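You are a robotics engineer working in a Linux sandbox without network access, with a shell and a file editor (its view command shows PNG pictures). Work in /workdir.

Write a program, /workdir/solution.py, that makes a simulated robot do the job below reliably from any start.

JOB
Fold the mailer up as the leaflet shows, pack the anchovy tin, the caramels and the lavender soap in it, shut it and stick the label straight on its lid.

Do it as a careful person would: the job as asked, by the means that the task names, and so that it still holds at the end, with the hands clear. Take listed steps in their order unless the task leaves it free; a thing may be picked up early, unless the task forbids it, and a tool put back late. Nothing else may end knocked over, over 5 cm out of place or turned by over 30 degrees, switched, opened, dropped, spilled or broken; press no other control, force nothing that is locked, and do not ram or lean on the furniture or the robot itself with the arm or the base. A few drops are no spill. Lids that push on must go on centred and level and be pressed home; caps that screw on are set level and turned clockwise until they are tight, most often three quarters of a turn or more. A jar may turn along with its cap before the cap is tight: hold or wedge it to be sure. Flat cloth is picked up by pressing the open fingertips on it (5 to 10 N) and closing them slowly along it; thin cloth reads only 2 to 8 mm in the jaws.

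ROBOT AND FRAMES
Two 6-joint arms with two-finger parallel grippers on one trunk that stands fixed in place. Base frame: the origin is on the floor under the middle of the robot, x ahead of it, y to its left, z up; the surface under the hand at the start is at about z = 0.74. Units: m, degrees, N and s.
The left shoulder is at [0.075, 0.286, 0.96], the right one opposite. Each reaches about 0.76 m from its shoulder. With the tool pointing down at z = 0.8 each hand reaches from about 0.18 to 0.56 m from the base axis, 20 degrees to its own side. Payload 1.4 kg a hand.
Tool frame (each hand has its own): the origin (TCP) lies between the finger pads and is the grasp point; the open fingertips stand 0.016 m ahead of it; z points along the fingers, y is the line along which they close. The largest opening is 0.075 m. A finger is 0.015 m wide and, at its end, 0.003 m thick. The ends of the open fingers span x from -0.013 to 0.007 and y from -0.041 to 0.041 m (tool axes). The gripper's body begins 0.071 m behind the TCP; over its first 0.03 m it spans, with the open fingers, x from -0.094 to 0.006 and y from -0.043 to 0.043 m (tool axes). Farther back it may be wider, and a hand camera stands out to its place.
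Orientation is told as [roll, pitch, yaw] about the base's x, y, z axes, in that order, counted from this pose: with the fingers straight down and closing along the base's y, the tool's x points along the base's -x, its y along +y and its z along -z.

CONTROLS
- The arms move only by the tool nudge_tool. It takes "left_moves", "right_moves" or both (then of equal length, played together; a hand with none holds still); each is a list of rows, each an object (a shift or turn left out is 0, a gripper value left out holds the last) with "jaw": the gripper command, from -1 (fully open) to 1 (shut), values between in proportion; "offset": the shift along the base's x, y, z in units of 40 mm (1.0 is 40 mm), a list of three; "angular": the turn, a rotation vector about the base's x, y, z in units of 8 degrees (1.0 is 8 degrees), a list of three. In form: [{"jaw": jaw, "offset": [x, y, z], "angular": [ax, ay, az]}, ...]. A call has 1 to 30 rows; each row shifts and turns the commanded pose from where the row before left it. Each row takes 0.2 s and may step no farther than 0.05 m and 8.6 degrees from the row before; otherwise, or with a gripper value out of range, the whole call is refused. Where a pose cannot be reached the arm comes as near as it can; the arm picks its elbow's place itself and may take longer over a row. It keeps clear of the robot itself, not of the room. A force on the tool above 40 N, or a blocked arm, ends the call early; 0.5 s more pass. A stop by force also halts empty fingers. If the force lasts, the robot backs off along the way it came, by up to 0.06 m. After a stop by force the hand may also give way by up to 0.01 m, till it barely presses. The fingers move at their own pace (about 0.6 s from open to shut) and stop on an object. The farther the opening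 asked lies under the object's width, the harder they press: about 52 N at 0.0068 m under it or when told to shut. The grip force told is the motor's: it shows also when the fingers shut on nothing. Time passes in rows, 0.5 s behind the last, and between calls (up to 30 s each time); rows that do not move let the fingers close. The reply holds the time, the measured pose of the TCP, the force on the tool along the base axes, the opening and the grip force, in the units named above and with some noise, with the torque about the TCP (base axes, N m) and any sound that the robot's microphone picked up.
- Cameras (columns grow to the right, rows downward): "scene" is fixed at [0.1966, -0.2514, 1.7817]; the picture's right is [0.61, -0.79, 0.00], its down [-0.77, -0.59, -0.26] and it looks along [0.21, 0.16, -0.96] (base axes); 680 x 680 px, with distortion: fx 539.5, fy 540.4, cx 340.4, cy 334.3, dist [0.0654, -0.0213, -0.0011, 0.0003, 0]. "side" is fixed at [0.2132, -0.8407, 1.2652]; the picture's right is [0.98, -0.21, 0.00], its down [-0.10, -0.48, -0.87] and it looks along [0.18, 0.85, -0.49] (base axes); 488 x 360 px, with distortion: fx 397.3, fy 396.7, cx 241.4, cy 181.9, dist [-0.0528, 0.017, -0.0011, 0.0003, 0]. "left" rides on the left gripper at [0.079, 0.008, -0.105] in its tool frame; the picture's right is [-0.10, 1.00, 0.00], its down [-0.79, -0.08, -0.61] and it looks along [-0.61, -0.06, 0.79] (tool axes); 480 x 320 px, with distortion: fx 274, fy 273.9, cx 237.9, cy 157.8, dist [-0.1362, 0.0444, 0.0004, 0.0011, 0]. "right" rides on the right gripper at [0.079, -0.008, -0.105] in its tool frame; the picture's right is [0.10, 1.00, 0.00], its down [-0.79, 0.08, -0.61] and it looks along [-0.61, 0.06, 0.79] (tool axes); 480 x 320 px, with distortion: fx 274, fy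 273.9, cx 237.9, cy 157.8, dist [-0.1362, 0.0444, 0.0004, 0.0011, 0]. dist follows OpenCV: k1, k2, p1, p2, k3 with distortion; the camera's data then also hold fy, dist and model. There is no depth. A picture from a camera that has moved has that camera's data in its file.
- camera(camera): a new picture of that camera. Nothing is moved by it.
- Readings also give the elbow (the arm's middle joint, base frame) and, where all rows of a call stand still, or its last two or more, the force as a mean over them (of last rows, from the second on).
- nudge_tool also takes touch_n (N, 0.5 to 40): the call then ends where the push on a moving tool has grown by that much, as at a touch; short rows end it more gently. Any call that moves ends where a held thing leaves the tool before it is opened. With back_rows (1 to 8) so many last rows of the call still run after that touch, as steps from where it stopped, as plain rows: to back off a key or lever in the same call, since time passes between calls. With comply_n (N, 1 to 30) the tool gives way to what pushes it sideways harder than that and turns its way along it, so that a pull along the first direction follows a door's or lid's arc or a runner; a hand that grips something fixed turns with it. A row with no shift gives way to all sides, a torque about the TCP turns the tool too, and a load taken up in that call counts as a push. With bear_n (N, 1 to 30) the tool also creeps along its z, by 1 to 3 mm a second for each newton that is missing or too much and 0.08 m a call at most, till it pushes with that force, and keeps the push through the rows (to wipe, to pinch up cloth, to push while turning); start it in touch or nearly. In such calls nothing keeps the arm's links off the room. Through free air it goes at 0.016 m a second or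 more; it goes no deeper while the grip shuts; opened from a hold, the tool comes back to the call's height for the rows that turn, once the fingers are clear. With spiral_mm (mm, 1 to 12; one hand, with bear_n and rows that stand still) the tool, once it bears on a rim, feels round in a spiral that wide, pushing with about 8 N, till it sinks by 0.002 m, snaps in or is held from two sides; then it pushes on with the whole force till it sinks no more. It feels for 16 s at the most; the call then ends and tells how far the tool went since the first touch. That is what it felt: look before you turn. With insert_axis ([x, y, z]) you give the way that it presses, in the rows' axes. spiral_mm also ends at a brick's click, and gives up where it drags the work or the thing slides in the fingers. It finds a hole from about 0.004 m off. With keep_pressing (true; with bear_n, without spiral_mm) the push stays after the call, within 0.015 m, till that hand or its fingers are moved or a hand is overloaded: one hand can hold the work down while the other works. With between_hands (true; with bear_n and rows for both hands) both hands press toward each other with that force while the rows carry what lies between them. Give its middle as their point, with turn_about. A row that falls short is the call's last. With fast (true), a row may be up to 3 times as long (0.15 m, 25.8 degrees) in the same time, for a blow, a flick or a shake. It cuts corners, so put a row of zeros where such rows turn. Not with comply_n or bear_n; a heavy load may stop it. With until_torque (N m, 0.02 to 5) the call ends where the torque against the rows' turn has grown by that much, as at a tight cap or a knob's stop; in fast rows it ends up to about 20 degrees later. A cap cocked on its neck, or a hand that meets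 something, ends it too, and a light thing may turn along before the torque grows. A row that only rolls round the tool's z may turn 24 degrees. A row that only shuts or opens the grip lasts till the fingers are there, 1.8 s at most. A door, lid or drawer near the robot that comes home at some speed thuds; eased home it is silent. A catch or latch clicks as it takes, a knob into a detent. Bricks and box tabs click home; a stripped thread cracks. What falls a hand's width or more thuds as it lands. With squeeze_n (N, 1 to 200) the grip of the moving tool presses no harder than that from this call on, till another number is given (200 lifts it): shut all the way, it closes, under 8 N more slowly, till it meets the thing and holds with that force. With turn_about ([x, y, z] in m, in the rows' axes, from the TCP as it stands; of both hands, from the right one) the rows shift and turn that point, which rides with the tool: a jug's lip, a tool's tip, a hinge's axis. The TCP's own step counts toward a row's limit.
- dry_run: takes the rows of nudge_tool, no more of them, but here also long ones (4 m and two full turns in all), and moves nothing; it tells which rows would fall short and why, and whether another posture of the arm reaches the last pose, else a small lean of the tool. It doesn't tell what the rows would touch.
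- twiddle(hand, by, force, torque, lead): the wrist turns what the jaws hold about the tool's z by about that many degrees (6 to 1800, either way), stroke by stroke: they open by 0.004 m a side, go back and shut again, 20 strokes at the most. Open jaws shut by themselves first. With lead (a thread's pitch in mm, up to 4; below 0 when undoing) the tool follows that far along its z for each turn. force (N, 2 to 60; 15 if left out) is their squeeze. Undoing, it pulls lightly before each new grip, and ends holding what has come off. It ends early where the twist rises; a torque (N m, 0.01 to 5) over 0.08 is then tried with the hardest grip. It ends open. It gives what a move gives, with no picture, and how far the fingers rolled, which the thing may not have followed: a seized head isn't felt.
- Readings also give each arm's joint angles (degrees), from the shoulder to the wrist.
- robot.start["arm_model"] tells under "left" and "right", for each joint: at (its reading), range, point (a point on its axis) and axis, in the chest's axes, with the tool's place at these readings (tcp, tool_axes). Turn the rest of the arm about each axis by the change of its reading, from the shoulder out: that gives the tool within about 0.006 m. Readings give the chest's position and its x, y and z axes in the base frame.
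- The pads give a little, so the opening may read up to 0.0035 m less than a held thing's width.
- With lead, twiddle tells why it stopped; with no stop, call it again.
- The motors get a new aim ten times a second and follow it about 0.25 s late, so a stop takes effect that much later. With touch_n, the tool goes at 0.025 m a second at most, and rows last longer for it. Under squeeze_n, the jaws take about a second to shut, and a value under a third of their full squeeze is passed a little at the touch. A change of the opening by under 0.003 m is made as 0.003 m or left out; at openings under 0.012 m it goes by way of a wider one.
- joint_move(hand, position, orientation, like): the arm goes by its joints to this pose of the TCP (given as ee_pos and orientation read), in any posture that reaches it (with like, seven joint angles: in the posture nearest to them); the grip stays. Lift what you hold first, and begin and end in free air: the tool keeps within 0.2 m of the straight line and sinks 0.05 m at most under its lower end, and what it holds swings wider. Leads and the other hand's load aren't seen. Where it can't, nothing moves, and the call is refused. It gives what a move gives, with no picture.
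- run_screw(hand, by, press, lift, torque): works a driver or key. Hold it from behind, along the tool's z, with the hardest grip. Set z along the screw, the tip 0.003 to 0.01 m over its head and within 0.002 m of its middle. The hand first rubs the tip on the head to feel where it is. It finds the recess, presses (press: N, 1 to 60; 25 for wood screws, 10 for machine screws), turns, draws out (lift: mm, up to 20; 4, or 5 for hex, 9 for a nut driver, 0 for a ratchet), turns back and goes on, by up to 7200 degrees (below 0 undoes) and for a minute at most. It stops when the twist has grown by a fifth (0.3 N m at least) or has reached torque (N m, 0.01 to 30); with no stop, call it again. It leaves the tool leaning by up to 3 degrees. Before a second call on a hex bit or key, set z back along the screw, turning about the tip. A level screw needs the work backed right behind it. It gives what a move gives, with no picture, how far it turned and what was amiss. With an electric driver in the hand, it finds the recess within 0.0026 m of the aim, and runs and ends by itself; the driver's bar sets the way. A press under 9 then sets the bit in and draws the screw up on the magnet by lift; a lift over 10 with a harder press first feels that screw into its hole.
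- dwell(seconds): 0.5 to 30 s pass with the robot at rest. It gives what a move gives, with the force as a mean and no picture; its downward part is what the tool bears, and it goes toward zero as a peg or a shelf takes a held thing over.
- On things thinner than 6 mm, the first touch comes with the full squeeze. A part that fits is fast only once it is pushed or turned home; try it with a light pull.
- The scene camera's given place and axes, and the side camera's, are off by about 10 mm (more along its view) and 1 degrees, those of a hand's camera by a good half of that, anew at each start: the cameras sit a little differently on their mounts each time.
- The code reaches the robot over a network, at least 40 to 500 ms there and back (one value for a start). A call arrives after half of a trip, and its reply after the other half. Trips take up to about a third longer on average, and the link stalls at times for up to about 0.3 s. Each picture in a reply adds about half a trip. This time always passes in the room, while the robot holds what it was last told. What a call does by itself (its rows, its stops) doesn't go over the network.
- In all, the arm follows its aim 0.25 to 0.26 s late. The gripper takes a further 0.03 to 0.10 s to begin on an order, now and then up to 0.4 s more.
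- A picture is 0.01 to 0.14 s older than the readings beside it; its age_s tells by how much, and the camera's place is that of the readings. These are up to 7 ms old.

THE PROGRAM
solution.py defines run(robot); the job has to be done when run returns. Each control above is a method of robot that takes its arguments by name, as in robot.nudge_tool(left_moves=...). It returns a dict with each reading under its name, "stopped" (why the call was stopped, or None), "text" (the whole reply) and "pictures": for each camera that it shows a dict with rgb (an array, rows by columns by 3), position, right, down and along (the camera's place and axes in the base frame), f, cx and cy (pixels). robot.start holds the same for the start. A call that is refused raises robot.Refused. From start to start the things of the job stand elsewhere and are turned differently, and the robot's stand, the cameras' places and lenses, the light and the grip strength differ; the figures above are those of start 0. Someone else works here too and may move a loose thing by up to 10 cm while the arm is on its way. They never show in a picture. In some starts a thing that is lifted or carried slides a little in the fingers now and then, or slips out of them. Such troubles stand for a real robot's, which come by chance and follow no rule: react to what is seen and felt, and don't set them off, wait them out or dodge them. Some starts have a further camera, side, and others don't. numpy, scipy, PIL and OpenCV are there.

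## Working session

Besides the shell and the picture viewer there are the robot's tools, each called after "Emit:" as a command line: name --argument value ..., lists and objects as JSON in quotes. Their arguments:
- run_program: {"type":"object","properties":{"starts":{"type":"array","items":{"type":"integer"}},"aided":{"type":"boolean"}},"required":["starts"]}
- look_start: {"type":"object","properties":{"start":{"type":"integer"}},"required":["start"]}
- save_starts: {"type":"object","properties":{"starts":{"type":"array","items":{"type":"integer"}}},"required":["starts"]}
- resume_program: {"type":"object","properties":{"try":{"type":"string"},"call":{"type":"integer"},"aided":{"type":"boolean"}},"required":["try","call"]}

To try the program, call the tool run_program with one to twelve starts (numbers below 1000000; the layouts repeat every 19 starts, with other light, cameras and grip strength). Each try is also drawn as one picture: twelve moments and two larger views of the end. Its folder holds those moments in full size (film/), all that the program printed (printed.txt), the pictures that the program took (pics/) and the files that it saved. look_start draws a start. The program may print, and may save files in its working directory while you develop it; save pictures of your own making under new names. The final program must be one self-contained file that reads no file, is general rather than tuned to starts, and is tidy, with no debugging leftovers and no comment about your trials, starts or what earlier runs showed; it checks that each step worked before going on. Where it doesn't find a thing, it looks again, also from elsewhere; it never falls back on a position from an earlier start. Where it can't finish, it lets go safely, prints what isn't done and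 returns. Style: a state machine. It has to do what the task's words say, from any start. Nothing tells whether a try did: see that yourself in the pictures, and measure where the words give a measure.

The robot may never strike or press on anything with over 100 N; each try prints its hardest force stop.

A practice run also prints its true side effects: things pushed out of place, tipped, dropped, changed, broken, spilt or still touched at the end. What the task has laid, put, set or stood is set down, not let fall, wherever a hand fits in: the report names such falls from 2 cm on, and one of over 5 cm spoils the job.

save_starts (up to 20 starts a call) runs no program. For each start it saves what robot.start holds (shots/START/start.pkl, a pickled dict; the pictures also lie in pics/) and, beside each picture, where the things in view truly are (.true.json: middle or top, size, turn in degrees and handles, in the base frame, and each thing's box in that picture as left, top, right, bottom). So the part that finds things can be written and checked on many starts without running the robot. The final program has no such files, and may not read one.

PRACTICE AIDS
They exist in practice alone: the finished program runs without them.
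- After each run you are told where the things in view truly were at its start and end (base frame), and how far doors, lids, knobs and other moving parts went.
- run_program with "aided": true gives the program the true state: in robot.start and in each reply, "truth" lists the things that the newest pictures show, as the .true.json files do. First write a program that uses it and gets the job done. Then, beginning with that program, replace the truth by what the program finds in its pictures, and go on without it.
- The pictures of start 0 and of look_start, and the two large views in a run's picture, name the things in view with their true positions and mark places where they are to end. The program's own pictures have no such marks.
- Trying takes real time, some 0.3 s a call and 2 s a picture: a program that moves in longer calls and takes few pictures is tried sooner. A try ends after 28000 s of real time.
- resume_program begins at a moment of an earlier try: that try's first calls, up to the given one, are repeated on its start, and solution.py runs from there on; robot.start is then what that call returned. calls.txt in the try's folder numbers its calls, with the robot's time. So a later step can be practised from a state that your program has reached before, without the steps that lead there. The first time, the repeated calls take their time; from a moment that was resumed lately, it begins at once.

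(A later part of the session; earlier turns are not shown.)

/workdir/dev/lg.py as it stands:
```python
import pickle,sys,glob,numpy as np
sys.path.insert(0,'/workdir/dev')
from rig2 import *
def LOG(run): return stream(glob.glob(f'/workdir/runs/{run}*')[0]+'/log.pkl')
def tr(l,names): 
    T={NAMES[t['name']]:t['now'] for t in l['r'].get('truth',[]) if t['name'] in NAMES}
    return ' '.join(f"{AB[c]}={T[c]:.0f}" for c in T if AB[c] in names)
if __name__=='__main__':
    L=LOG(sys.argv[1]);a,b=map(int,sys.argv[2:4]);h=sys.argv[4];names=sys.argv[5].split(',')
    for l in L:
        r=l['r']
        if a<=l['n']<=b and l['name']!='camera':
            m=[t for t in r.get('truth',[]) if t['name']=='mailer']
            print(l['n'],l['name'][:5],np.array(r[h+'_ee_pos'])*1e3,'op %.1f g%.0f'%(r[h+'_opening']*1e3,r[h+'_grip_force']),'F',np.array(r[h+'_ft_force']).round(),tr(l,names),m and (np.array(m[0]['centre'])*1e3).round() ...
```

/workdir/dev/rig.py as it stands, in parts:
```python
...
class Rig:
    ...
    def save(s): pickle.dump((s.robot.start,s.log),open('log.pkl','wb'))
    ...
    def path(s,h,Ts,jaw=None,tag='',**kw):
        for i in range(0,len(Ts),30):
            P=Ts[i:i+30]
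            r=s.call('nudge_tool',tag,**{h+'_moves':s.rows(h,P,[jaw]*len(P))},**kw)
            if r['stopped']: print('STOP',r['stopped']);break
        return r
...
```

```bash
cd /workdir; cat src/b_mailer.py; cat src/c_sight.py
```

```text
# ---------------------------------------------------------------- the things
# The mailer's own frame: origin under the middle of the floor panel, x toward the lid, y to the left, z up.

CARD = 0.0028
UP = np.array([0.0, 0.0, 1.0])


def mirrored(half):
    return half + [(x, -y) for x, y in half[::-1]]


def cut_blank():
    """Each panel as (parent, point on its crease, direction away from the crease, outline on the flat blank)."""
    notch = [(-120.8 + 11 * np.cos(a), 11 * np.sin(a)) for a in np.radians([22, 56, 90])]
    tuck = [(236.8, 81.5), (274, 81.5), (286, 77), (292.8, 62)]
    ear = [(61, 95), (61, 148), (103.5, 148), (117.8, 122.5), (119, 95)]
    wing = [(124, 87.5), (128, 100), (136.8, 112), (173.5, 140), (210.5, 140), (229.5, 87.5)]
    panels = {
        "floor": (None, (0, 0), (1, 0), mirrored([(-59, 98.3), (59, 98.3)])),
        "front": ("floor", (-59, 0), (-1, 0), mirrored(notch + [(-120.8, 95), (-59, 95)])),
        "back": ("floor", (59, 0), (1, 0), mirrored([(59, 95), (122.2, 95)])),
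        "lid": ("back", (122.2, 0), (1, 0), mirrored([(122.2, 87.5), (236.8, 87.5)])),
        "tuck": ("lid", (236.8, 0), (1, 0), mirrored(tuck)),
    }
    for hand, s in SIDE.items():
        sided = {
            "front ear": ("front", 95, [(-x, y) for x, y in ear]),
            "back ear": ("back", 95, ear),
            "wing": ("lid", 87.5, wing),
            "outer": ("floor", 98.3, [(-59.8, 98.3), (-59.8, 161.3), (59.8, 161.3), (59.8, 98.3)]),
            "top": (hand + " outer", 161.3, [(-56, 161.3), (-56, 168.2), (56, 168.2), (56, 161.3)]),
            "inner": (hand + " top", 168.2, [(-56, 168.2), (-53, 227), (53, 227), (56, 168.2)]),
        }
        for name, (parent, crease, outline) in sided.items():
            panels[f"{hand} {name}"] = (parent, (0, s * crease), (0, s), [(x, s * y) for x, y in outline])
    return {name: (parent, np.r_[np.array(point) / 1000, CARD / 2], np.r_[out, 0.0], np.array(outline) / 1000)
            for name, (parent, point, out, outline) in panels.items()}


PANELS = cut_blank()


def folded(angles):
    """For each panel, the pose that takes points of the flat blank to their folded place."""
    poses = {None: np.eye(4)}
    for name, (parent, point, out, _) in PANELS.items():
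        R = turn(np.array([out[1], -out[0], 0]) * np.radians(angles.get(name, 0.0)))
        poses[name] = poses[parent] @ frame(point - R @ point, R)
    return poses


def hinges(panel):
    """The creases between a panel and the floor."""
    return [] if panel == "floor" else [panel] + hinges(PANELS[panel][0])


def rectangle(length, width):
    return np.array([(1, 1), (-1, 1), (-1, -1), (1, -1)]) * [length / 2, width / 2]


CREASES = [name for name in PANELS if name != "floor"]
GOODS = {
    "anchovy tin": {"size": (0.092, 0.048, 0.018), "hand": "left", "bed": 0.054, "lean": 10},
    "caramels": {"size": (0.085, 0.042, 0.018), "hand": "left", "bed": -0.057, "lean": -10},
    "lavender soap": {"size": (0.062, 0.040, 0.018), "hand": "right", "bed": -0.003, "lean": 0},
}
LABEL = rectangle(0.092, 0.091)  # in the feeder's frame, whose x points from the label's free end into the feeder
FEEDER, FEEDER_TOP = rectangle(0.118, 0.12) + [0.036, 0], 0.075
LEAFLET = frame(R=ry(-59))  # the sheet, in the frame of the middle of its lower edge


# ---------------------------------------------------------------- seeing

class Part:
    """A convex piece of a thing, with marks along its edges at which pictures are measured."""

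    def __init__(self, thing, name, outline, thickness, pose=np.eye(4), creases=()):
        self.thing, self.name, self.thickness, self.pose = thing, name, thickness, pose
        outline = outline[cv2.convexHull(outline.astype(np.float32), returnPoints=False)[:, 0]]
        sides = np.roll(outline, -1, 0) - outline
        outward = unit(np.c_[sides[:, 1], -sides[:, 0], 0 * sides[:, 0]])
        cut = [thing == "mailer" and not any(abs((a + side / 2 - p[:2]) @ out[:2]) < 1e-4 for p, out in creases)
               for a, side in zip(outline, sides)]
        planes = np.r_[[[0, 0, -1, 0], [0, 0, 1, -thickness]], np.c_[outward, -(outward[:, :2] * outline).sum(1)]]
        self.planes, self.cut = np.resize(planes, (10, 4)), np.resize([False, False] + cut, 10)
        self.corners = np.r_[np.c_[outline, [0] * len(outline)], np.c_[outline, [thickness] * len(outline)]]
        marks = [(*(a + unit(side) * along), 0, *out, is_cut) for a, side, out, is_cut in zip(outline, sides, outward, cut)
                 for along in np.linspace(0.005, length(side) - 0.005, int(length(side) / 0.008))]
        self.marks = np.array([m for m in marks if not (name == "lid" and m[0] > 0.205 or name == "front" and abs(m[1]) < 0.014)])


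def make_parts():
    parts = [Part("mailer", name, outline, CARD, creases=[p[1:3] for n, p in PANELS.items() if p[0] and name in (n, p[0])])
             for name, (_, _, _, outline) in PANELS.items()]
    parts += [Part(name, name, rectangle(*good["size"][:2]), good["size"][2]) for name, good in GOODS.items()]
    parts += [Part("feeder", "block", FEEDER, FEEDER_TOP - 0.002), Part("feeder", "label", LABEL, 0.0002, frame(FEEDER_TOP * UP))]
    parts += [Part("label", "label", LABEL, 0.0002)]
    return parts + [Part("leaflet", "drawing", rectangle(0.046, 0.064) + [up, y], 0.0002, LEAFLET)
                    for up in (0.066, 0.195) for y in np.linspace(-0.157, 0.157, 5)]


PARTS = make_parts()
# For each thing: weights on red, green, blue and a constant that all give more than zero on it,
# weights that make it stand out from what is around it, and the least step that these make at its edge.
COLOURS = {
    "mailer": ([[-1.8, 0, 1, -0.06], [0, -1.22, 1, -0.03]], [-0.25, -0.75, 1], 0.13),
    "anchovy tin": ([[1, 0, -1.7, -0.1], [-0.62, 1, 0, 0]], [0.5, 0.5, -1], 0.2),
    "caramels": ([[1, -1.55, 0, -0.08], [1, 0, -1.4, 0]], [1, -1, 0], 0.2),
    "lavender soap": ([[0, -1.17, 1, -0.05], [1, -0.97, 0, 0]], [0.5, -1, 0.5], 0.1),
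    "feeder": ([[-1, -1, -1, 2.1], [1.9, 0, -1, 0.05], [-1, 0, 0.98, 0]], [1, 0, 0], 0.25),
    "label": ([[1, 0, 0, -0.6]], [1, 0, 0], 0.25),
    "leaflet": ([[-1.14, 0, 1, -0.02], [0, -1.04, 1, 0]], [-1, 0, 1], 0.1),
}
TEAL = [[-1.35, 1, 0, -0.03], [0, 1, -0.8, 0], [-1.35, 0, 1, 0]]
GRID = 0.003


def twist(point, axis):
    """Velocity at the origin and spin of a turn about an axis through a point."""
    return np.concatenate([np.cross(point, axis), axis], -1)


def cast(origin, rays, planes):
    """For each ray, the first part that it meets (-1 for none) and the plane of that part."""
    slope = (rays.astype(np.float32) @ planes[..., :3].reshape(-1, 3).T.astype(np.float32)).reshape(len(rays), -1, 10)
    way = -(planes @ np.r_[origin, 1]).astype(np.float32) / (slope + np.float32(1e-12))
    entries = np.where(slope < 0, way, -np.inf)
    entry = entries.max(-1)
    entry[(entry > np.where(slope < 0, np.inf, way).min(-1)) | (entry < 0)] = np.inf
    each, first = np.arange(len(rays)), entry.argmin(1)
    return np.where(np.isfinite(entry[each, first]), first, -1), entries[each, first].argmax(-1)


class View:
    """A picture in which the table has its true colour, with what the robot hides in it."""

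    def __init__(self, camera, picture, hands):
        self.camera, self.size = camera, np.array(picture["rgb"].shape[1::-1])
        self.focal, self.middle = np.array([picture["f"], picture["fy"]]), np.array([picture["cx"], picture["cy"]])
        self.dist = np.array(picture["dist"], float)
        axes = Rotation.from_matrix(np.transpose([picture[k] for k in ("right", "down", "along")])).as_matrix()
        self.told = frame(picture["position"], axes)
        if camera in HANDS:
            arm = hands[camera]
            self.joints, self.mount = (arm.q, arm.weight(arm.q), arm.play), inverse(arm.chain(arm.q)[0]) @ self.told
        rgb = picture["rgb"].astype(np.float32)
        table = self.sample(rgb, self.pixels(self.told, plane(0.3, 0.65, -0.55, 0.55, TABLE, 0.008))).reshape(-1, 3)
        table = table[(table.max(1) < 1.5 * table.min(1)) & (table.min(1) > 80)]
        table = np.percentile(table, 60, axis=0) if len(table) > 40 else np.array([190, 181, 167])
        self.rgb = rgb * np.float32([1.05, 1.0, 0.92] / table)
        self.hidden, self.shades = np.zeros(rgb.shape[:2], np.float32), {}

    def pixels(self, pose, points):
        local = (points - pose[:3, 3]) @ pose[:3, :3]
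        x, y = np.moveaxis(local[..., :2] / np.maximum(local[..., 2:], 1e-3), -1, 0)
        k1, k2, p1, p2, k3 = self.dist
        r2 = x * x + y * y
        swell = 1 + r2 * (k1 + r2 * (k2 + r2 * k3))
        bent = np.stack([x * swell + 2 * p1 * x * y + p2 * (r2 + 2 * x * x), y * swell + p1 * (r2 + 2 * y * y) + 2 * p2 * x * y], -1)
        return np.where((r2 < 2.8)[..., None] & (local[..., 2:] > 0.01), bent * self.focal + self.middle, -999.0)

    def rays(self, pose, pixels):
        flat = cv2.undistortPoints(((pixels - self.middle) / self.focal).reshape(-1, 1, 2), np.eye(3), self.dist)[:, 0]
        return np.c_[flat, np.ones(len(flat))] @ pose[:3, :3].T

    @staticmethod
    def sample(image, pixels, outside=0.0):
        return cv2.remap(image, pixels.astype(np.float32), None, cv2.INTER_LINEAR, borderValue=(outside,) * 3)

    def hide(self, pose, balls, radii):
        for ball, radius, pixel in zip(balls - pose[:3, 3], radii, self.pixels(pose, balls)):
            if pixel[0] > -900 and length(ball) > radius + 0.03:
                size = self.focal[0] * radius * length(ball) / (ball @ pose[:3, 2]) ** 2
                cv2.circle(self.hidden, (int(pixel[0]), int(pixel[1])), int(size + 3), 1.0, -1)

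    def clear(self, pixels):
        return (self.sample(self.hidden, pixels[None], 1.0)[0] < 0.01) & ((pixels > 4) & (pixels < self.size - 5)).all(1)

    def coloured(self, tests):
        tests = np.array(tests, np.float32)
        return (self.rgb @ tests[:, :3].T + tests[:, 3] > 0).all(-1).astype(np.float32)

    def edges(self, thing, pixels, across, thin, reach):
        """How far along its normal the nearest edge, or thin line, lies from each pixel; NaN if none is within reach."""
        _, weights, least = COLOURS[thing]
        if thing not in self.shades:
            self.shades[thing] = self.rgb @ np.float32(weights)
        steps = np.arange(-int(reach.max()) - 4, int(reach.max()) + 4.1, 0.5)
        lines, along = pixels[:, None] + steps[:, None] * across[:, None], across[:, None, ::-1] * [1, -1]
        shade = sum(self.sample(self.shades[thing], lines + k * along, np.nan) for k in (-1.3, 0, 1.3)) / 3

        def at(k):
            return shade[:, 6 + k:shade.shape[1] - 6 + k]

        thin, steps = thin[:, None], steps[7:-7]
        strength = np.where(thin, (at(-5) + at(5)) / 2 - at(0), at(-2) - at(2))
        real = np.where(thin, np.minimum(at(-6), at(6)) - at(0) > 0.6 * least,
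                        (at(-5) - at(5) > least) & (at(5) < 0.6 * at(-5)) & (strength > 0.3 * (at(-5) - at(5))))
        before, peak, after = strength[:, :-2], strength[:, 1:-1], strength[:, 2:]
        distance = np.where(real[:, 1:-1] & (peak >= before) & (peak > after), abs(steps), np.inf)
        best = np.arange(len(pixels)), distance.argmin(1)
        offset = steps[best[1]] + 0.25 * (before - after)[best] / np.minimum((before + after - 2 * peak)[best], -1e-6)
        found = distance[best] <= reach
        return np.where(found & self.clear(pixels + np.where(found, offset, 0)[:, None] * across), offset, np.nan)


def plane(near, far, right, left, height, step=GRID):
    """A grid of points on a level plane."""
    x, y = np.meshgrid(np.arange(near, far, step), np.arange(right, left, step), indexing="ij")
    return np.stack([x, y, np.full(x.shape, height)], -1)


def spans(sizes):
    ends = np.cumsum(list(sizes.values()))
    return {name: slice(end - size, end) for (name, size), end in zip(sizes.items(), ends)}


# What is estimated: the errors of arms and cameras and the places of things, which last from look to look;
# and for one look, the creases and what else is amiss in each picture (pose, and width of edges).
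CAMERAS = ("scene", "side") + HANDS
STATE = spans({"left": 36, "right": 36, "scene": 6, "side": 6, **{name: 3 for name in COLOURS}, "creases": len(CREASES),
               **{camera + " picture": 7 for camera in CAMERAS}})
LASTING, WHOLE = STATE["creases"].start, STATE["right picture"].stop
PICTURE_DOUBT = {camera: [0.0003] * 3 + [0.003 if camera in HANDS else 0.0001] * 3 + [0.3] for camera in CAMERAS}


class Sight:
    """Keeps track of where the things are, and of the errors of arms and cameras, by fitting edges to pictures."""

    def __init__(self, hands):
        self.hands = hands
        self.cameras = [c for c in CAMERAS if c in hands.robot.start["pictures"]]
        self.state = np.zeros(WHOLE)
        sizes = np.r_[ERROR_SIZES, ERROR_SIZES, ([0.012] * 3 + [0.014] * 3) * 2, [0.01] * 3 * len(COLOURS)]
        self.doubt = np.diag(sizes ** 2)
        self.heights = {}  # of the things that are known and lie still
        self.root = "floor"  # the panel that lies on the table

    def pose(self, thing, state=None):
        x, y, yaw = (self.state if state is None else state)[STATE[thing]]
        return frame([x, y, self.heights[thing]], turn(yaw * UP))

    def suppose(self, thing, pose, shift=0.0, swing=0.0):
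        """Take a thing to have gone to a pose, give or take a shift and a swing in degrees."""
        span = STATE[thing]
        self.state[span], self.heights[thing] = (pose[0, 3], pose[1, 3], np.radians(heading(pose))), pose[2, 3]
        self.doubt[span, span] += np.diag([shift, shift, np.radians(swing)]) ** 2

    def spread(self, thing):
        return np.sqrt(np.trace(self.doubt[STATE[thing], STATE[thing]][:2, :2]))

    def view(self, camera, picture=None):
        view = View(camera, picture or self.hands.picture(camera), self.hands)
        pose = self.camera(view, self.state)[0]
        view.hide(pose, np.c_[[0.11] * 21, np.linspace(-0.5, 0.5, 21), [0.83] * 21], [0.055] * 21)
        for hand, arm in self.hands.arms.items():
            q = arm.q + arm.joint_errors(arm.errors, arm.q, arm.weight(arm.q), arm.play)
            points = arm.chain(q)[1]
            balls = np.vstack([balls_at(arm, q, arm.opening), place(arm.foot(arm.errors), np.linspace(points[1], points[2], 5))])
            view.hide(pose, balls, np.r_[RADII, [0.05] * 5] + (0.002 if hand == camera else 0.005))
        return view

    def camera(self, view, state):
        """A camera's pose, and the twist that each number of the state gives it."""
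        twists, span, own = np.zeros((WHOLE, 6)), STATE[view.camera], STATE[view.camera + " picture"]
        errors = state[span]
        if view.camera in HANDS:
            arm, (q, weight, play) = self.hands[view.camera], view.joints
            pose = arm.true_pose(errors, *view.joints) @ view.mount @ frame(errors[30:33], turn(errors[33:]))
            joints = twist(*arm.chain(q + arm.joint_errors(errors, *view.joints))[1:])
            twists[span][:30] = np.vstack([joints * np.reshape(k, (-1, 1)) for k in (1, q - arm.middle, weight, play)] + [np.eye(6)])
        else:
            pose = view.told @ frame(errors[:3], turn(errors[3:]))
        pose = pose @ frame(state[own][:3], turn(state[own][3:6]))
        twists[span][-6:] = twists[own][:6] = np.vstack([np.c_[pose[:3, :3].T, np.zeros((3, 3))], twist(pose[:3, 3], pose[:3, :3].T)])
        return pose, twists

    def parts(self, state):
        """The parts that lie still, their poses, and the twist that each number of the state gives them."""
        parts = [part for part in PARTS if part.thing in self.heights and part.thing != "leaflet"]
        things = {name: self.pose(name, state) for name in self.heights}
        panels = folded(dict(zip(CREASES, np.degrees(state[STATE["creases"]]))))
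        base = things.get("mailer", np.eye(4)) @ inverse(panels[self.root])
        poses = np.array([base @ panels[p.name] if p.thing == "mailer" else things[p.thing] @ p.pose for p in parts])
        creases = np.array([twist(place(base @ panels[c], PANELS[c][1]), (base @ panels[c])[:3, :3] @ np.cross(PANELS[c][2], UP))
                            for c in CREASES])
        twists = np.zeros((len(parts), WHOLE, 6))
        for part, own in zip(parts, twists):
            own[STATE[part.thing]] = np.eye(6)[0], np.eye(6)[1], twist(things[part.thing][:3, 3], UP)
            if part.thing == "mailer":
                own[STATE["creases"]] = creases * [[(c in hinges(part.name)) - (c in hinges(self.root))] for c in CREASES]
        return parts, poses, twists

    def marks(self, view, state, placed, wanted):
        """The marks of the wanted parts that a picture should show as an edge of their colour, or as a thin line in it."""
        (parts, poses, twists), (camera, camera_twists) = placed, self.camera(view, state)
        found = []
        for k, (part, pose) in enumerate(zip(parts, poses)):
            if wanted(part):
                eye, points, outward = place(inverse(pose), camera[:3, 3]), part.marks[:, :3], part.marks[:, 3:6]
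                facing = ((eye - points) * outward).sum(1) > 0
                near = ~facing if part.thing in GOODS else np.full(len(points), eye[2] > 0)
                found.append(np.c_[place(pose, points + np.outer(near, part.thickness * UP)),
                                   place(pose, points + np.outer(~near, part.thickness * UP)), outward @ pose[:3, :3].T,
                                   np.cross(outward, UP) @ pose[:3, :3].T, facing * part.marks[:, 6], [k] * len(points)])
        found = np.vstack(found)
        found = found[view.clear(view.pixels(camera, found[:, :3]))]
        if not len(found):
            return None
        points, behind, outward, along, cut, owner = *np.split(found[:, :12], 4, 1), found[:, 12] > 0, found[:, 13].astype(int)
        pixels = view.pixels(camera, points)
        slopes = np.stack([view.pixels(camera, points + step) - pixels for step in 1e-4 * np.eye(3)], 1) / 1e-4
        across = unit(np.einsum("ni,nij->nj", along, slopes))[:, ::-1] * [1, -1]
        pull = np.einsum("nij,nj->ni", slopes, across)
        way = np.sign((pull * outward).sum(1))[:, None]
        across, pull = across * way, pull * way
        width = cut * (pull * (behind - points)).sum(1)
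        probes = np.c_[np.tile([-2.5, -0.8, 1.0, 3.0], (len(points), 1)), width / 2, width + 2.5]
        planes = np.array([part.planes @ inverse(pose) for part, pose in zip(parts, poses)])
        met, face = cast(camera[:3, 3], view.rays(camera, pixels[:, None] + probes[..., None] * across[:, None]), planes)
        met, face = met.reshape(probes.shape), face.reshape(probes.shape)
        kinds = np.array([p.thing + " block" * (p.name == "block") for p in parts] + [""])
        tinted = (kinds[met] == kinds[owner, None]) & ~np.array([p.cut for p in parts])[met, face]
        inside = tinted[:, 0] & tinted[:, 1] & (met[:, 1] == owner)
        thin = inside & (width > 0.7) & (width < 4) & (met[:, 4] == owner) & tinted[:, 5]
        seen = thin | inside & ~tinted[:, 2] & ~tinted[:, 3]
        seen &= (kinds[owner] != "feeder") | (kinds[met[:, 3]] == "feeder block")
        points, pixels = np.where(thin[:, None], (points + behind) / 2, points), pixels + (thin * width / 2)[:, None] * across
        wrench = np.c_[pull, np.cross(points, pull)][seen]
        rows = np.einsum("nkj,nj->nk", twists[owner[seen]], wrench) - wrench @ camera_twists.T
        rows[:, STATE[view.camera + " picture"].stop - 1] = ~thin[seen]
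        return {"view": view, "pixels": pixels[seen], "across": across[seen], "thin": thin[seen], "rows": rows,
                "state": state.copy(), "thing": kinds[owner[seen]], "part": np.array([p.name for p in parts])[owner[seen]],
                "noise": np.hypot(0.25, length(pull[seen]) * np.where(kinds[owner[seen]] == "mailer", 0.0004, 0.0008))}

    def misses(self, marks, state, reach):
        """How far from its place at this state each mark is seen."""
        bias = STATE[marks["view"].camera + " picture"].stop - 1
        shift = marks["rows"] @ (state - marks["state"]) + marks["rows"][:, bias] * marks["state"][bias]
        pixels, misses = marks["pixels"] + shift[:, None] * marks["across"], np.empty(len(shift))
        for thing in set(marks["thing"]):
            own = marks["thing"] == thing
            misses[own] = marks["view"].edges(thing, pixels[own], marks["across"][own], marks["thin"][own], reach[own])
        return misses

    def all_marks(self, views, state, wanted):
        placed = self.parts(state)
        return [m for m in (self.marks(view, state, placed, wanted) for view in views) if m and len(m["rows"])]

    def fit(self, views, things, slack):
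        """Fit the state to pictures; slack holds how many degrees each crease may be off.

        Gives the state, its covariance, and for each mark its camera, thing, part and whether the picture agrees.
        """
        first = self.state.copy()
        first[STATE["creases"].stop:] = 0
        prior = np.diag(np.concatenate([np.zeros(LASTING), np.radians(slack)] + [PICTURE_DOUBT[c] for c in CAMERAS]) ** 2)
        prior[:LASTING, :LASTING] = self.doubt
        root, state, doubt = np.linalg.cholesky(prior), first, prior
        for k in range(9):
            if k in (0, 2, 4, 6):
                marks = self.all_marks(views, state, lambda part: part.thing in things and part.name != "block")
                if not marks:
                    return first, prior, []
                rows, noise = (np.concatenate([m[key] for m in marks]) for key in ("rows", "noise"))
                scaled = rows @ root
                widest = length(scaled)
            spread = np.maximum(np.sqrt(((rows @ doubt) * rows).sum(1)), widest * 0.55 ** k * (k < 7))
            reach = np.split(np.minimum(2.5 * spread + 2.5, 45), np.cumsum([len(m["rows"]) for m in marks])[:-1])
            misses = np.concatenate([self.misses(m, state, r) for m, r in zip(marks, reach)])
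            seen, misses = np.isfinite(misses), np.nan_to_num(misses)
            target = misses + rows @ (state - first)
            for scale in (1.0, 0.5, 0.25):
                size = np.hypot(noise, 0.7 * scale * spread * (k < 7))
                weights = seen / (1 + (misses / (2 * size)) ** 2) ** 2 / (5 * size ** 2)
                inner = np.linalg.inv(np.eye(WHOLE) + (scaled.T * weights) @ scaled)
                state = first + root @ inner @ (scaled.T @ (weights * target))
                misses = target - rows @ (state - first)
            doubt = root @ inner @ root.T
        agreed = seen & (abs(misses) < 0.6 + 2.5 * noise)
        labels = [(m["view"].camera, thing, part) for m in marks for thing, part in zip(m["thing"], m["part"])]
        return state, doubt, [(*label, ok) for label, ok in zip(labels, agreed)]

    def accept(self, state, doubt):
        self.state, self.doubt = state, doubt[:LASTING, :LASTING].copy()
        for hand, arm in self.hands.arms.items():
            arm.recalibrate(state[STATE[hand]].copy())

    def scan(self, views, creases, angles, step, panel):
        """For each of these angles of some creases, how well the pictures agree with a panel and those that hang on it."""
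        scores, spots = [], [STATE["creases"].start + CREASES.index(c) for c in creases]
        for angle in angles:
            state, score = self.state.copy(), 0.0
            state[spots], state[STATE["creases"].stop:] = np.radians(angle), 0
            for marks in self.all_marks(views, state, lambda part: part.thing == "mailer" and panel in hinges(part.name) + ["floor"]):
                swing = abs(marks["rows"][:, spots].sum(1)) * np.radians(step)
                score += np.where(np.isfinite(self.misses(marks, state, 1.5 + 2 * marks["noise"] + swing / 2)), 1, -0.6).sum()
            scores.append(score)
        return np.array(scores)

    def from_above(self, view, tests, grid):
        """A picture laid on a grid: above zero where it has a colour, below where it hasn't, zero where it can't be seen."""
        signs = (2 * view.coloured(tests) - 0.6) * (1 - view.hidden)
        return view.sample(signs, view.pixels(self.camera(view, self.state)[0], grid))

    def outline(self, view, thing, pose, height):
        """A thing at a pose as a camera would lay it on a level plane: 1 on its colour, -1 round it, else 0."""
        eye, panels = self.camera(view, self.state)[0][:3, 3], folded(dict(zip(CREASES, np.degrees(self.state[STATE["creases"]]))))
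        shapes = []
        for part in PARTS:
            if part.thing == thing:
                corners = place(pose @ (panels[part.name] if thing == "mailer" else part.pose), part.corners)
                laid = eye + (corners - eye) * ((eye[2] - height) / np.maximum(eye[2] - corners[:, 2:], 0.4 * (eye[2] - height)))
                shapes.append((np.round((laid - pose[:3, 3])[:, 1::-1] / GRID * 16).astype(np.int32), part.name != "label"))
        half = max(abs(shape).max() for shape, _ in shapes) // 16 + 6
        inside, ring = np.zeros((2, 2 * half + 1, 2 * half + 1), np.uint8)
        for shape, own in shapes:
            cv2.fillConvexPoly(inside, cv2.convexHull(shape + 16 * half), int(own), shift=4)
            cv2.fillConvexPoly(ring, cv2.convexHull(shape + 16 * half), 1, shift=4)
        return 2.0 * np.float32(inside) - cv2.dilate(ring, np.ones((9, 9), np.uint8)), half

    def find(self, views, thing, area, yaws, height=TABLE):
        """Search an area (near, far, right, left) for a thing. Gives its likeliest pose, and how well it matches."""
        level = height + {"mailer": CARD, "feeder": FEEDER_TOP, "leaflet": 0.0}.get(thing, 0.014)
        border, best = 0.45 if thing in ("mailer", "leaflet") else 0.18, (None, 0.0)
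        maps = [self.from_above(view, COLOURS[thing][0], plane(*(np.array(area) + [-border, border] * 2), level)) for view in views]
        margin, middle = round(border / GRID), (np.mean(area[:2]), np.mean(area[2:]))
        for _ in range(2):
            best = (best[0], 0.0)
            for yaw in yaws:
                scores = 0
                for view, signs in zip(views, maps):
                    shape, half = self.outline(view, thing, frame([*middle, height], rz(yaw)), level)
                    shape = np.where(shape > 0, 0.5 / (shape > 0).sum(), shape * 0.5 / (shape < 0).sum()).astype(np.float32)
                    match = cv2.filter2D(signs, -1, shape, borderType=cv2.BORDER_CONSTANT)
                    scores = scores + np.maximum(match[margin:-margin, margin:-margin], 0) ** 2
                x, y = np.unravel_index(scores.argmax(), scores.shape)
                if np.sqrt(scores[x, y]) > best[1]:
                    best = frame([area[0] + x * GRID, area[2] + y * GRID, height], rz(yaw)), np.sqrt(scores[x, y])
            if best[0] is None:
                break
            middle, yaws = best[0][:2, 3], heading(best[0]) + np.linspace(-1, 1, 9) * (yaws[1] - yaws[0])
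        return best

    def table_edges(self, view):
        """The near and side edges of the table that show by their teal border, each as a normal into the table and its offset."""
        edges = []
        for facing, area in ((0, (0.1, 0.42, -0.6, 0.6)), (90, (0.15, 0.85, -0.9, -0.35)), (-90, (0.15, 0.85, 0.4, 0.95))):
            grid = plane(*area, TABLE)
            teal = grid[self.from_above(view, TEAL, grid) > 0.7]
            normals = [rz(facing + a)[:, 0] for a in np.arange(-12, 12.1, 0.5)]
            counts = np.array([np.convolve(np.histogram(teal @ n, 600, (-300 * GRID, 300 * GRID))[0], np.ones(6), "valid") for n in normals])
            k, first = np.unravel_index(counts.argmax(), counts.shape)
            if counts.max() > 220:
                edges.append((normals[k], (first - 301) * GRID))
        return edges

    def find_fingertips(self, hand, views):
        """The open fingers are what stays dark in all of a hand's pictures; their tips tell how its camera is mounted."""
        view, span, zoom = views[0], slice(STATE[hand].stop - 6, STATE[hand].stop), 4
        bright = cv2.GaussianBlur(np.max([v.rgb.max(-1) for v in views], 0), (0, 0), 0.7)
        for tip in np.array([[0.0065, -0.039, 0.016], [0.0065, 0.039, 0.016]]):
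            def pixel(errors):
                return view.pixels(view.mount @ frame(errors[:3], turn(errors[3:])), tip)

            expected = pixel(self.state[span])
            left, top = np.int32(expected - 36)
            window = cv2.resize(bright[top:top + 100, left:left + 72], None, fx=zoom, fy=zoom)
            dark = window < (np.percentile(window[-20 * zoom:], 15) + np.median(window[:30 * zoom])) / 2
            _, blobs, sizes, _ = cv2.connectedComponentsWithStats(dark.astype(np.uint8))
            down, right = np.nonzero(blobs == 1 + sizes[1:, 4].argmax())
            seen = np.array([right[down < down.min() + 3 * zoom].mean() + 0.5, down.min()]) / zoom - 0.5 + [left, top]
            rows = np.zeros((2, LASTING))
            rows[:, span] = np.transpose([pixel(self.state[span] + step) - expected for step in 1e-5 * np.eye(6)]) / 1e-5
            gain = self.doubt @ rows.T @ np.linalg.inv(rows @ self.doubt @ rows.T + 0.7 ** 2 * np.eye(2))
            if down.min() > zoom:
                self.accept(self.state + np.pad(gain @ (seen - expected), (0, WHOLE - LASTING)), self.doubt - gain @ rows @ self.doubt)
```

```bash
cd /workdir; python3 - <<'E'
import sys; sys.path.insert(0,'dev')
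from lg import *
L=LOG('094_start5')
for l in L:
    if l['n'] in (989,990,997,1000,1003,1005,1016,1019,1049):
        r=l['r']
        for t in r.get('truth',[]):
            if 'label' in t['name'] or t['name'] in('mailer','mailer lid'): print(l['n'],{k:v for k,v in t.items() if k not in('box',)})
E
```

```text
989 {'name': 'label', 'centre': [0.448, -0.416, 0.815], 'size': [0.091, 0.092, 0.0], 'yaw': -95.0, 'tilt': 0, 'foot_top_z': [0.814, 0.816]}
989 {'name': 'label feeder', 'centre': [0.484, -0.419, 0.777], 'size': [0.12, 0.118, 0.075], 'yaw': -95.0, 'tilt': 0, 'foot_top_z': [0.74, 0.815]}
989 {'name': 'mailer lid', 'centre': [0.397, 0.0, 0.802], 'moves': 'turns', 'axis': [-0.01, -1.0, 0.0], 'pivot': [0.455, -0.001, 0.804], 'now': 91.1, 'shut_open': [90.0, 0.0]}
990 {'name': 'label', 'centre': [0.448, -0.416, 0.815], 'size': [0.091, 0.092, 0.0], 'yaw': -95.0, 'tilt': 0, 'foot_top_z': [0.814, 0.816]}
990 {'name': 'label feeder', 'centre': [0.484, -0.419, 0.777], 'size': [0.12, 0.118, 0.075], 'yaw': -95.0, 'tilt': 0, 'foot_top_z': [0.74, 0.815]}
990 {'name': 'mailer lid', 'centre': [0.397, 0.0, 0.802], 'moves': 'turns', 'axis': [-0.01, -1.0, 0.0], 'pivot': [0.455, -0.001, 0.804], 'now': 91.1, 'shut_open': [90.0, 0.0]}
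997 {'name': 'label', 'centre': [0.444, -0.414, 0.886], 'size': [0.091, 0.092, 0.0], 'yaw': -93.0, 'tilt': 42, 'foot_top_z': [0.856, 0.916]}
997 {'name': 'label feeder', 'centre': [0.484, -0.419, 0.777], 'size': [0.12, 0.118, 0.075], 'yaw': -95.0, 'tilt': 0, 'foot_top_z': [0.74, 0.815]}
997 {'name': 'mailer lid', 'centre': [0.397, 0.0, 0.802], 'moves': 'turns', 'axis': [-0.01, -1.0, 0.0], 'pivot': [0.455, -0.001, 0.804], 'now': 91.1, 'shut_open': [90.0, 0.0]}
1000 {'name': 'label', 'centre': [0.444, -0.414, 0.886], 'size': [0.091, 0.092, 0.0], 'yaw': -93.0, 'tilt': 42, 'foot_top_z': [0.856, 0.916]}
1000 {'name': 'label feeder', 'centre': [0.484, -0.419, 0.777], 'size': [0.12, 0.118, 0.075], 'yaw': -95.0, 'tilt': 0, 'foot_top_z': [0.74, 0.815]}
1000 {'name': 'mailer lid', 'centre': [0.397, 0.0, 0.802], 'moves': 'turns', 'axis': [-0.01, -1.0, 0.0], 'pivot': [0.455, -0.001, 0.804], 'now': 91.1, 'shut_open': [90.0, 0.0]}
1003 {'name': 'label', 'centre': [0.413, -0.02, 0.859], 'size': [0.091, 0.092, 0.0], 'yaw': -89.0, 'tilt': 42, 'foot_top_z': [0.828, 0.889]}
1003 {'name': 'mailer lid', 'centre': [0.397, 0.0, 0.802], 'moves': 'turns', 'axis': [-0.01, -1.0, 0.0], 'pivot': [0.455, -0.001, 0.804], 'now': 91.1, 'shut_open': [90.0, 0.0]}
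1003 {'name': 'label feeder', 'centre': [0.484, -0.419, 0.777], 'size': [0.12, 0.118, 0.075], 'yaw': -95.0, 'tilt': 0, 'foot_top_z': [0.74, 0.815]}
1005 {'name': 'label', 'centre': [0.413, -0.02, 0.859], 'size': [0.091, 0.092, 0.0], 'yaw': -89.0, 'tilt': 42, 'foot_top_z': [0.828, 0.889]}
1005 {'name': 'mailer lid', 'centre': [0.397, 0.0, 0.802], 'moves': 'turns', 'axis': [-0.01, -1.0, 0.0], 'pivot': [0.455, -0.001, 0.804], 'now': 91.1, 'shut_open': [90.0, 0.0]}
1005 {'name': 'label feeder', 'centre': [0.484, -0.419, 0.777], 'size': [0.12, 0.118, 0.075], 'yaw': -95.0, 'tilt': 0, 'foot_top_z': [0.74, 0.815]}
1016 {'name': 'label', 'centre': [0.405, -0.022, 0.804], 'size': [0.091, 0.092, 0.0], 'yaw': -89.0, 'tilt': 2, 'foot_top_z': [0.802, 0.806]}
1016 {'name': 'mailer lid', 'centre': [0.397, 0.0, 0.802], 'moves': 'turns', 'axis': [-0.01, -1.0, 0.0], 'pivot': [0.454, 0.0, 0.804], 'now': 91.1, 'shut_open': [90.0, 0.0]}
1016 {'name': 'label feeder', 'centre': [0.484, -0.419, 0.777], 'size': [0.12, 0.118, 0.075], 'yaw': -95.0, 'tilt': 0, 'foot_top_z': [0.74, 0.815]}
1019 {'name': 'label', 'centre': [0.405, -0.022, 0.804], 'size': [0.091, 0.092, 0.0], 'yaw': -89.0, 'tilt': 2, 'foot_top_z': [0.802, 0.806]}
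1019 {'name': 'mailer lid', 'centre': [0.397, 0.0, 0.802], 'moves': 'turns', 'axis': [-0.01, -1.0, 0.0], 'pivot': [0.454, 0.0, 0.804], 'now': 91.1, 'shut_open': [90.0, 0.0]}
1019 {'name': 'label feeder', 'centre': [0.484, -0.419, 0.777], 'size': [0.12, 0.118, 0.075], 'yaw': -95.0, 'tilt': 0, 'foot_top_z': [0.74, 0.815]}
1049 {'name': 'label', 'centre': [0.405, -0.022, 0.804], 'size': [0.091, 0.092, 0.0], 'yaw': -89.0, 'tilt': 2, 'foot_top_z': [0.802, 0.806]}
1049 {'name': 'label feeder', 'centre': [0.484, -0.419, 0.777], 'size': [0.12, 0.118, 0.075], 'yaw': -95.0, 'tilt': 0, 'foot_top_z': [0.74, 0.815]}
1049 {'name': 'mailer lid', 'centre': [0.397, 0.0, 0.802], 'moves': 'turns', 'axis': [-0.01, -1.0, 0.0], 'pivot': [0.454, 0.0, 0.804], 'now': 91.2, 'shut_open': [90.0, 0.0]}
```

```bash
cd /workdir; python3 - <<'E'
from PIL import Image
d='runs/094_start5/pics/'
W=Image.new('RGB',(1500,900))
a=Image.open(d+'1045_scene.png');print(a.size)
W.paste(a.crop((330,130,530,330)).resize((500,500),Image.LANCZOS),(0,0))
W.paste(Image.open(d+'1052_scene.png').crop((330,130,530,330)).resize((500,500),Image.LANCZOS),(500,0))
W.paste(Image.open(d+'1053_side.png').crop((200,100,488,360)).resize((500,450),Image.LANCZOS),(1000,0))
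W.paste(Image.open(d+'1058_scene.png').crop((150,100,400,300)).resize((500,400),Image.LANCZOS),(0,500))
W.paste(Image.open(d+'1101_scene.png').crop((150,100,400,300)).resize((500,400),Image.LANCZOS),(500,500))
W.paste(Image.open(d+'1102_side.png').crop((140,40,390,240)).resize((500,400),Image.LANCZOS),(1000,500))
W.save('/tmp/v.png')
E
```

```text
(680, 680)
```

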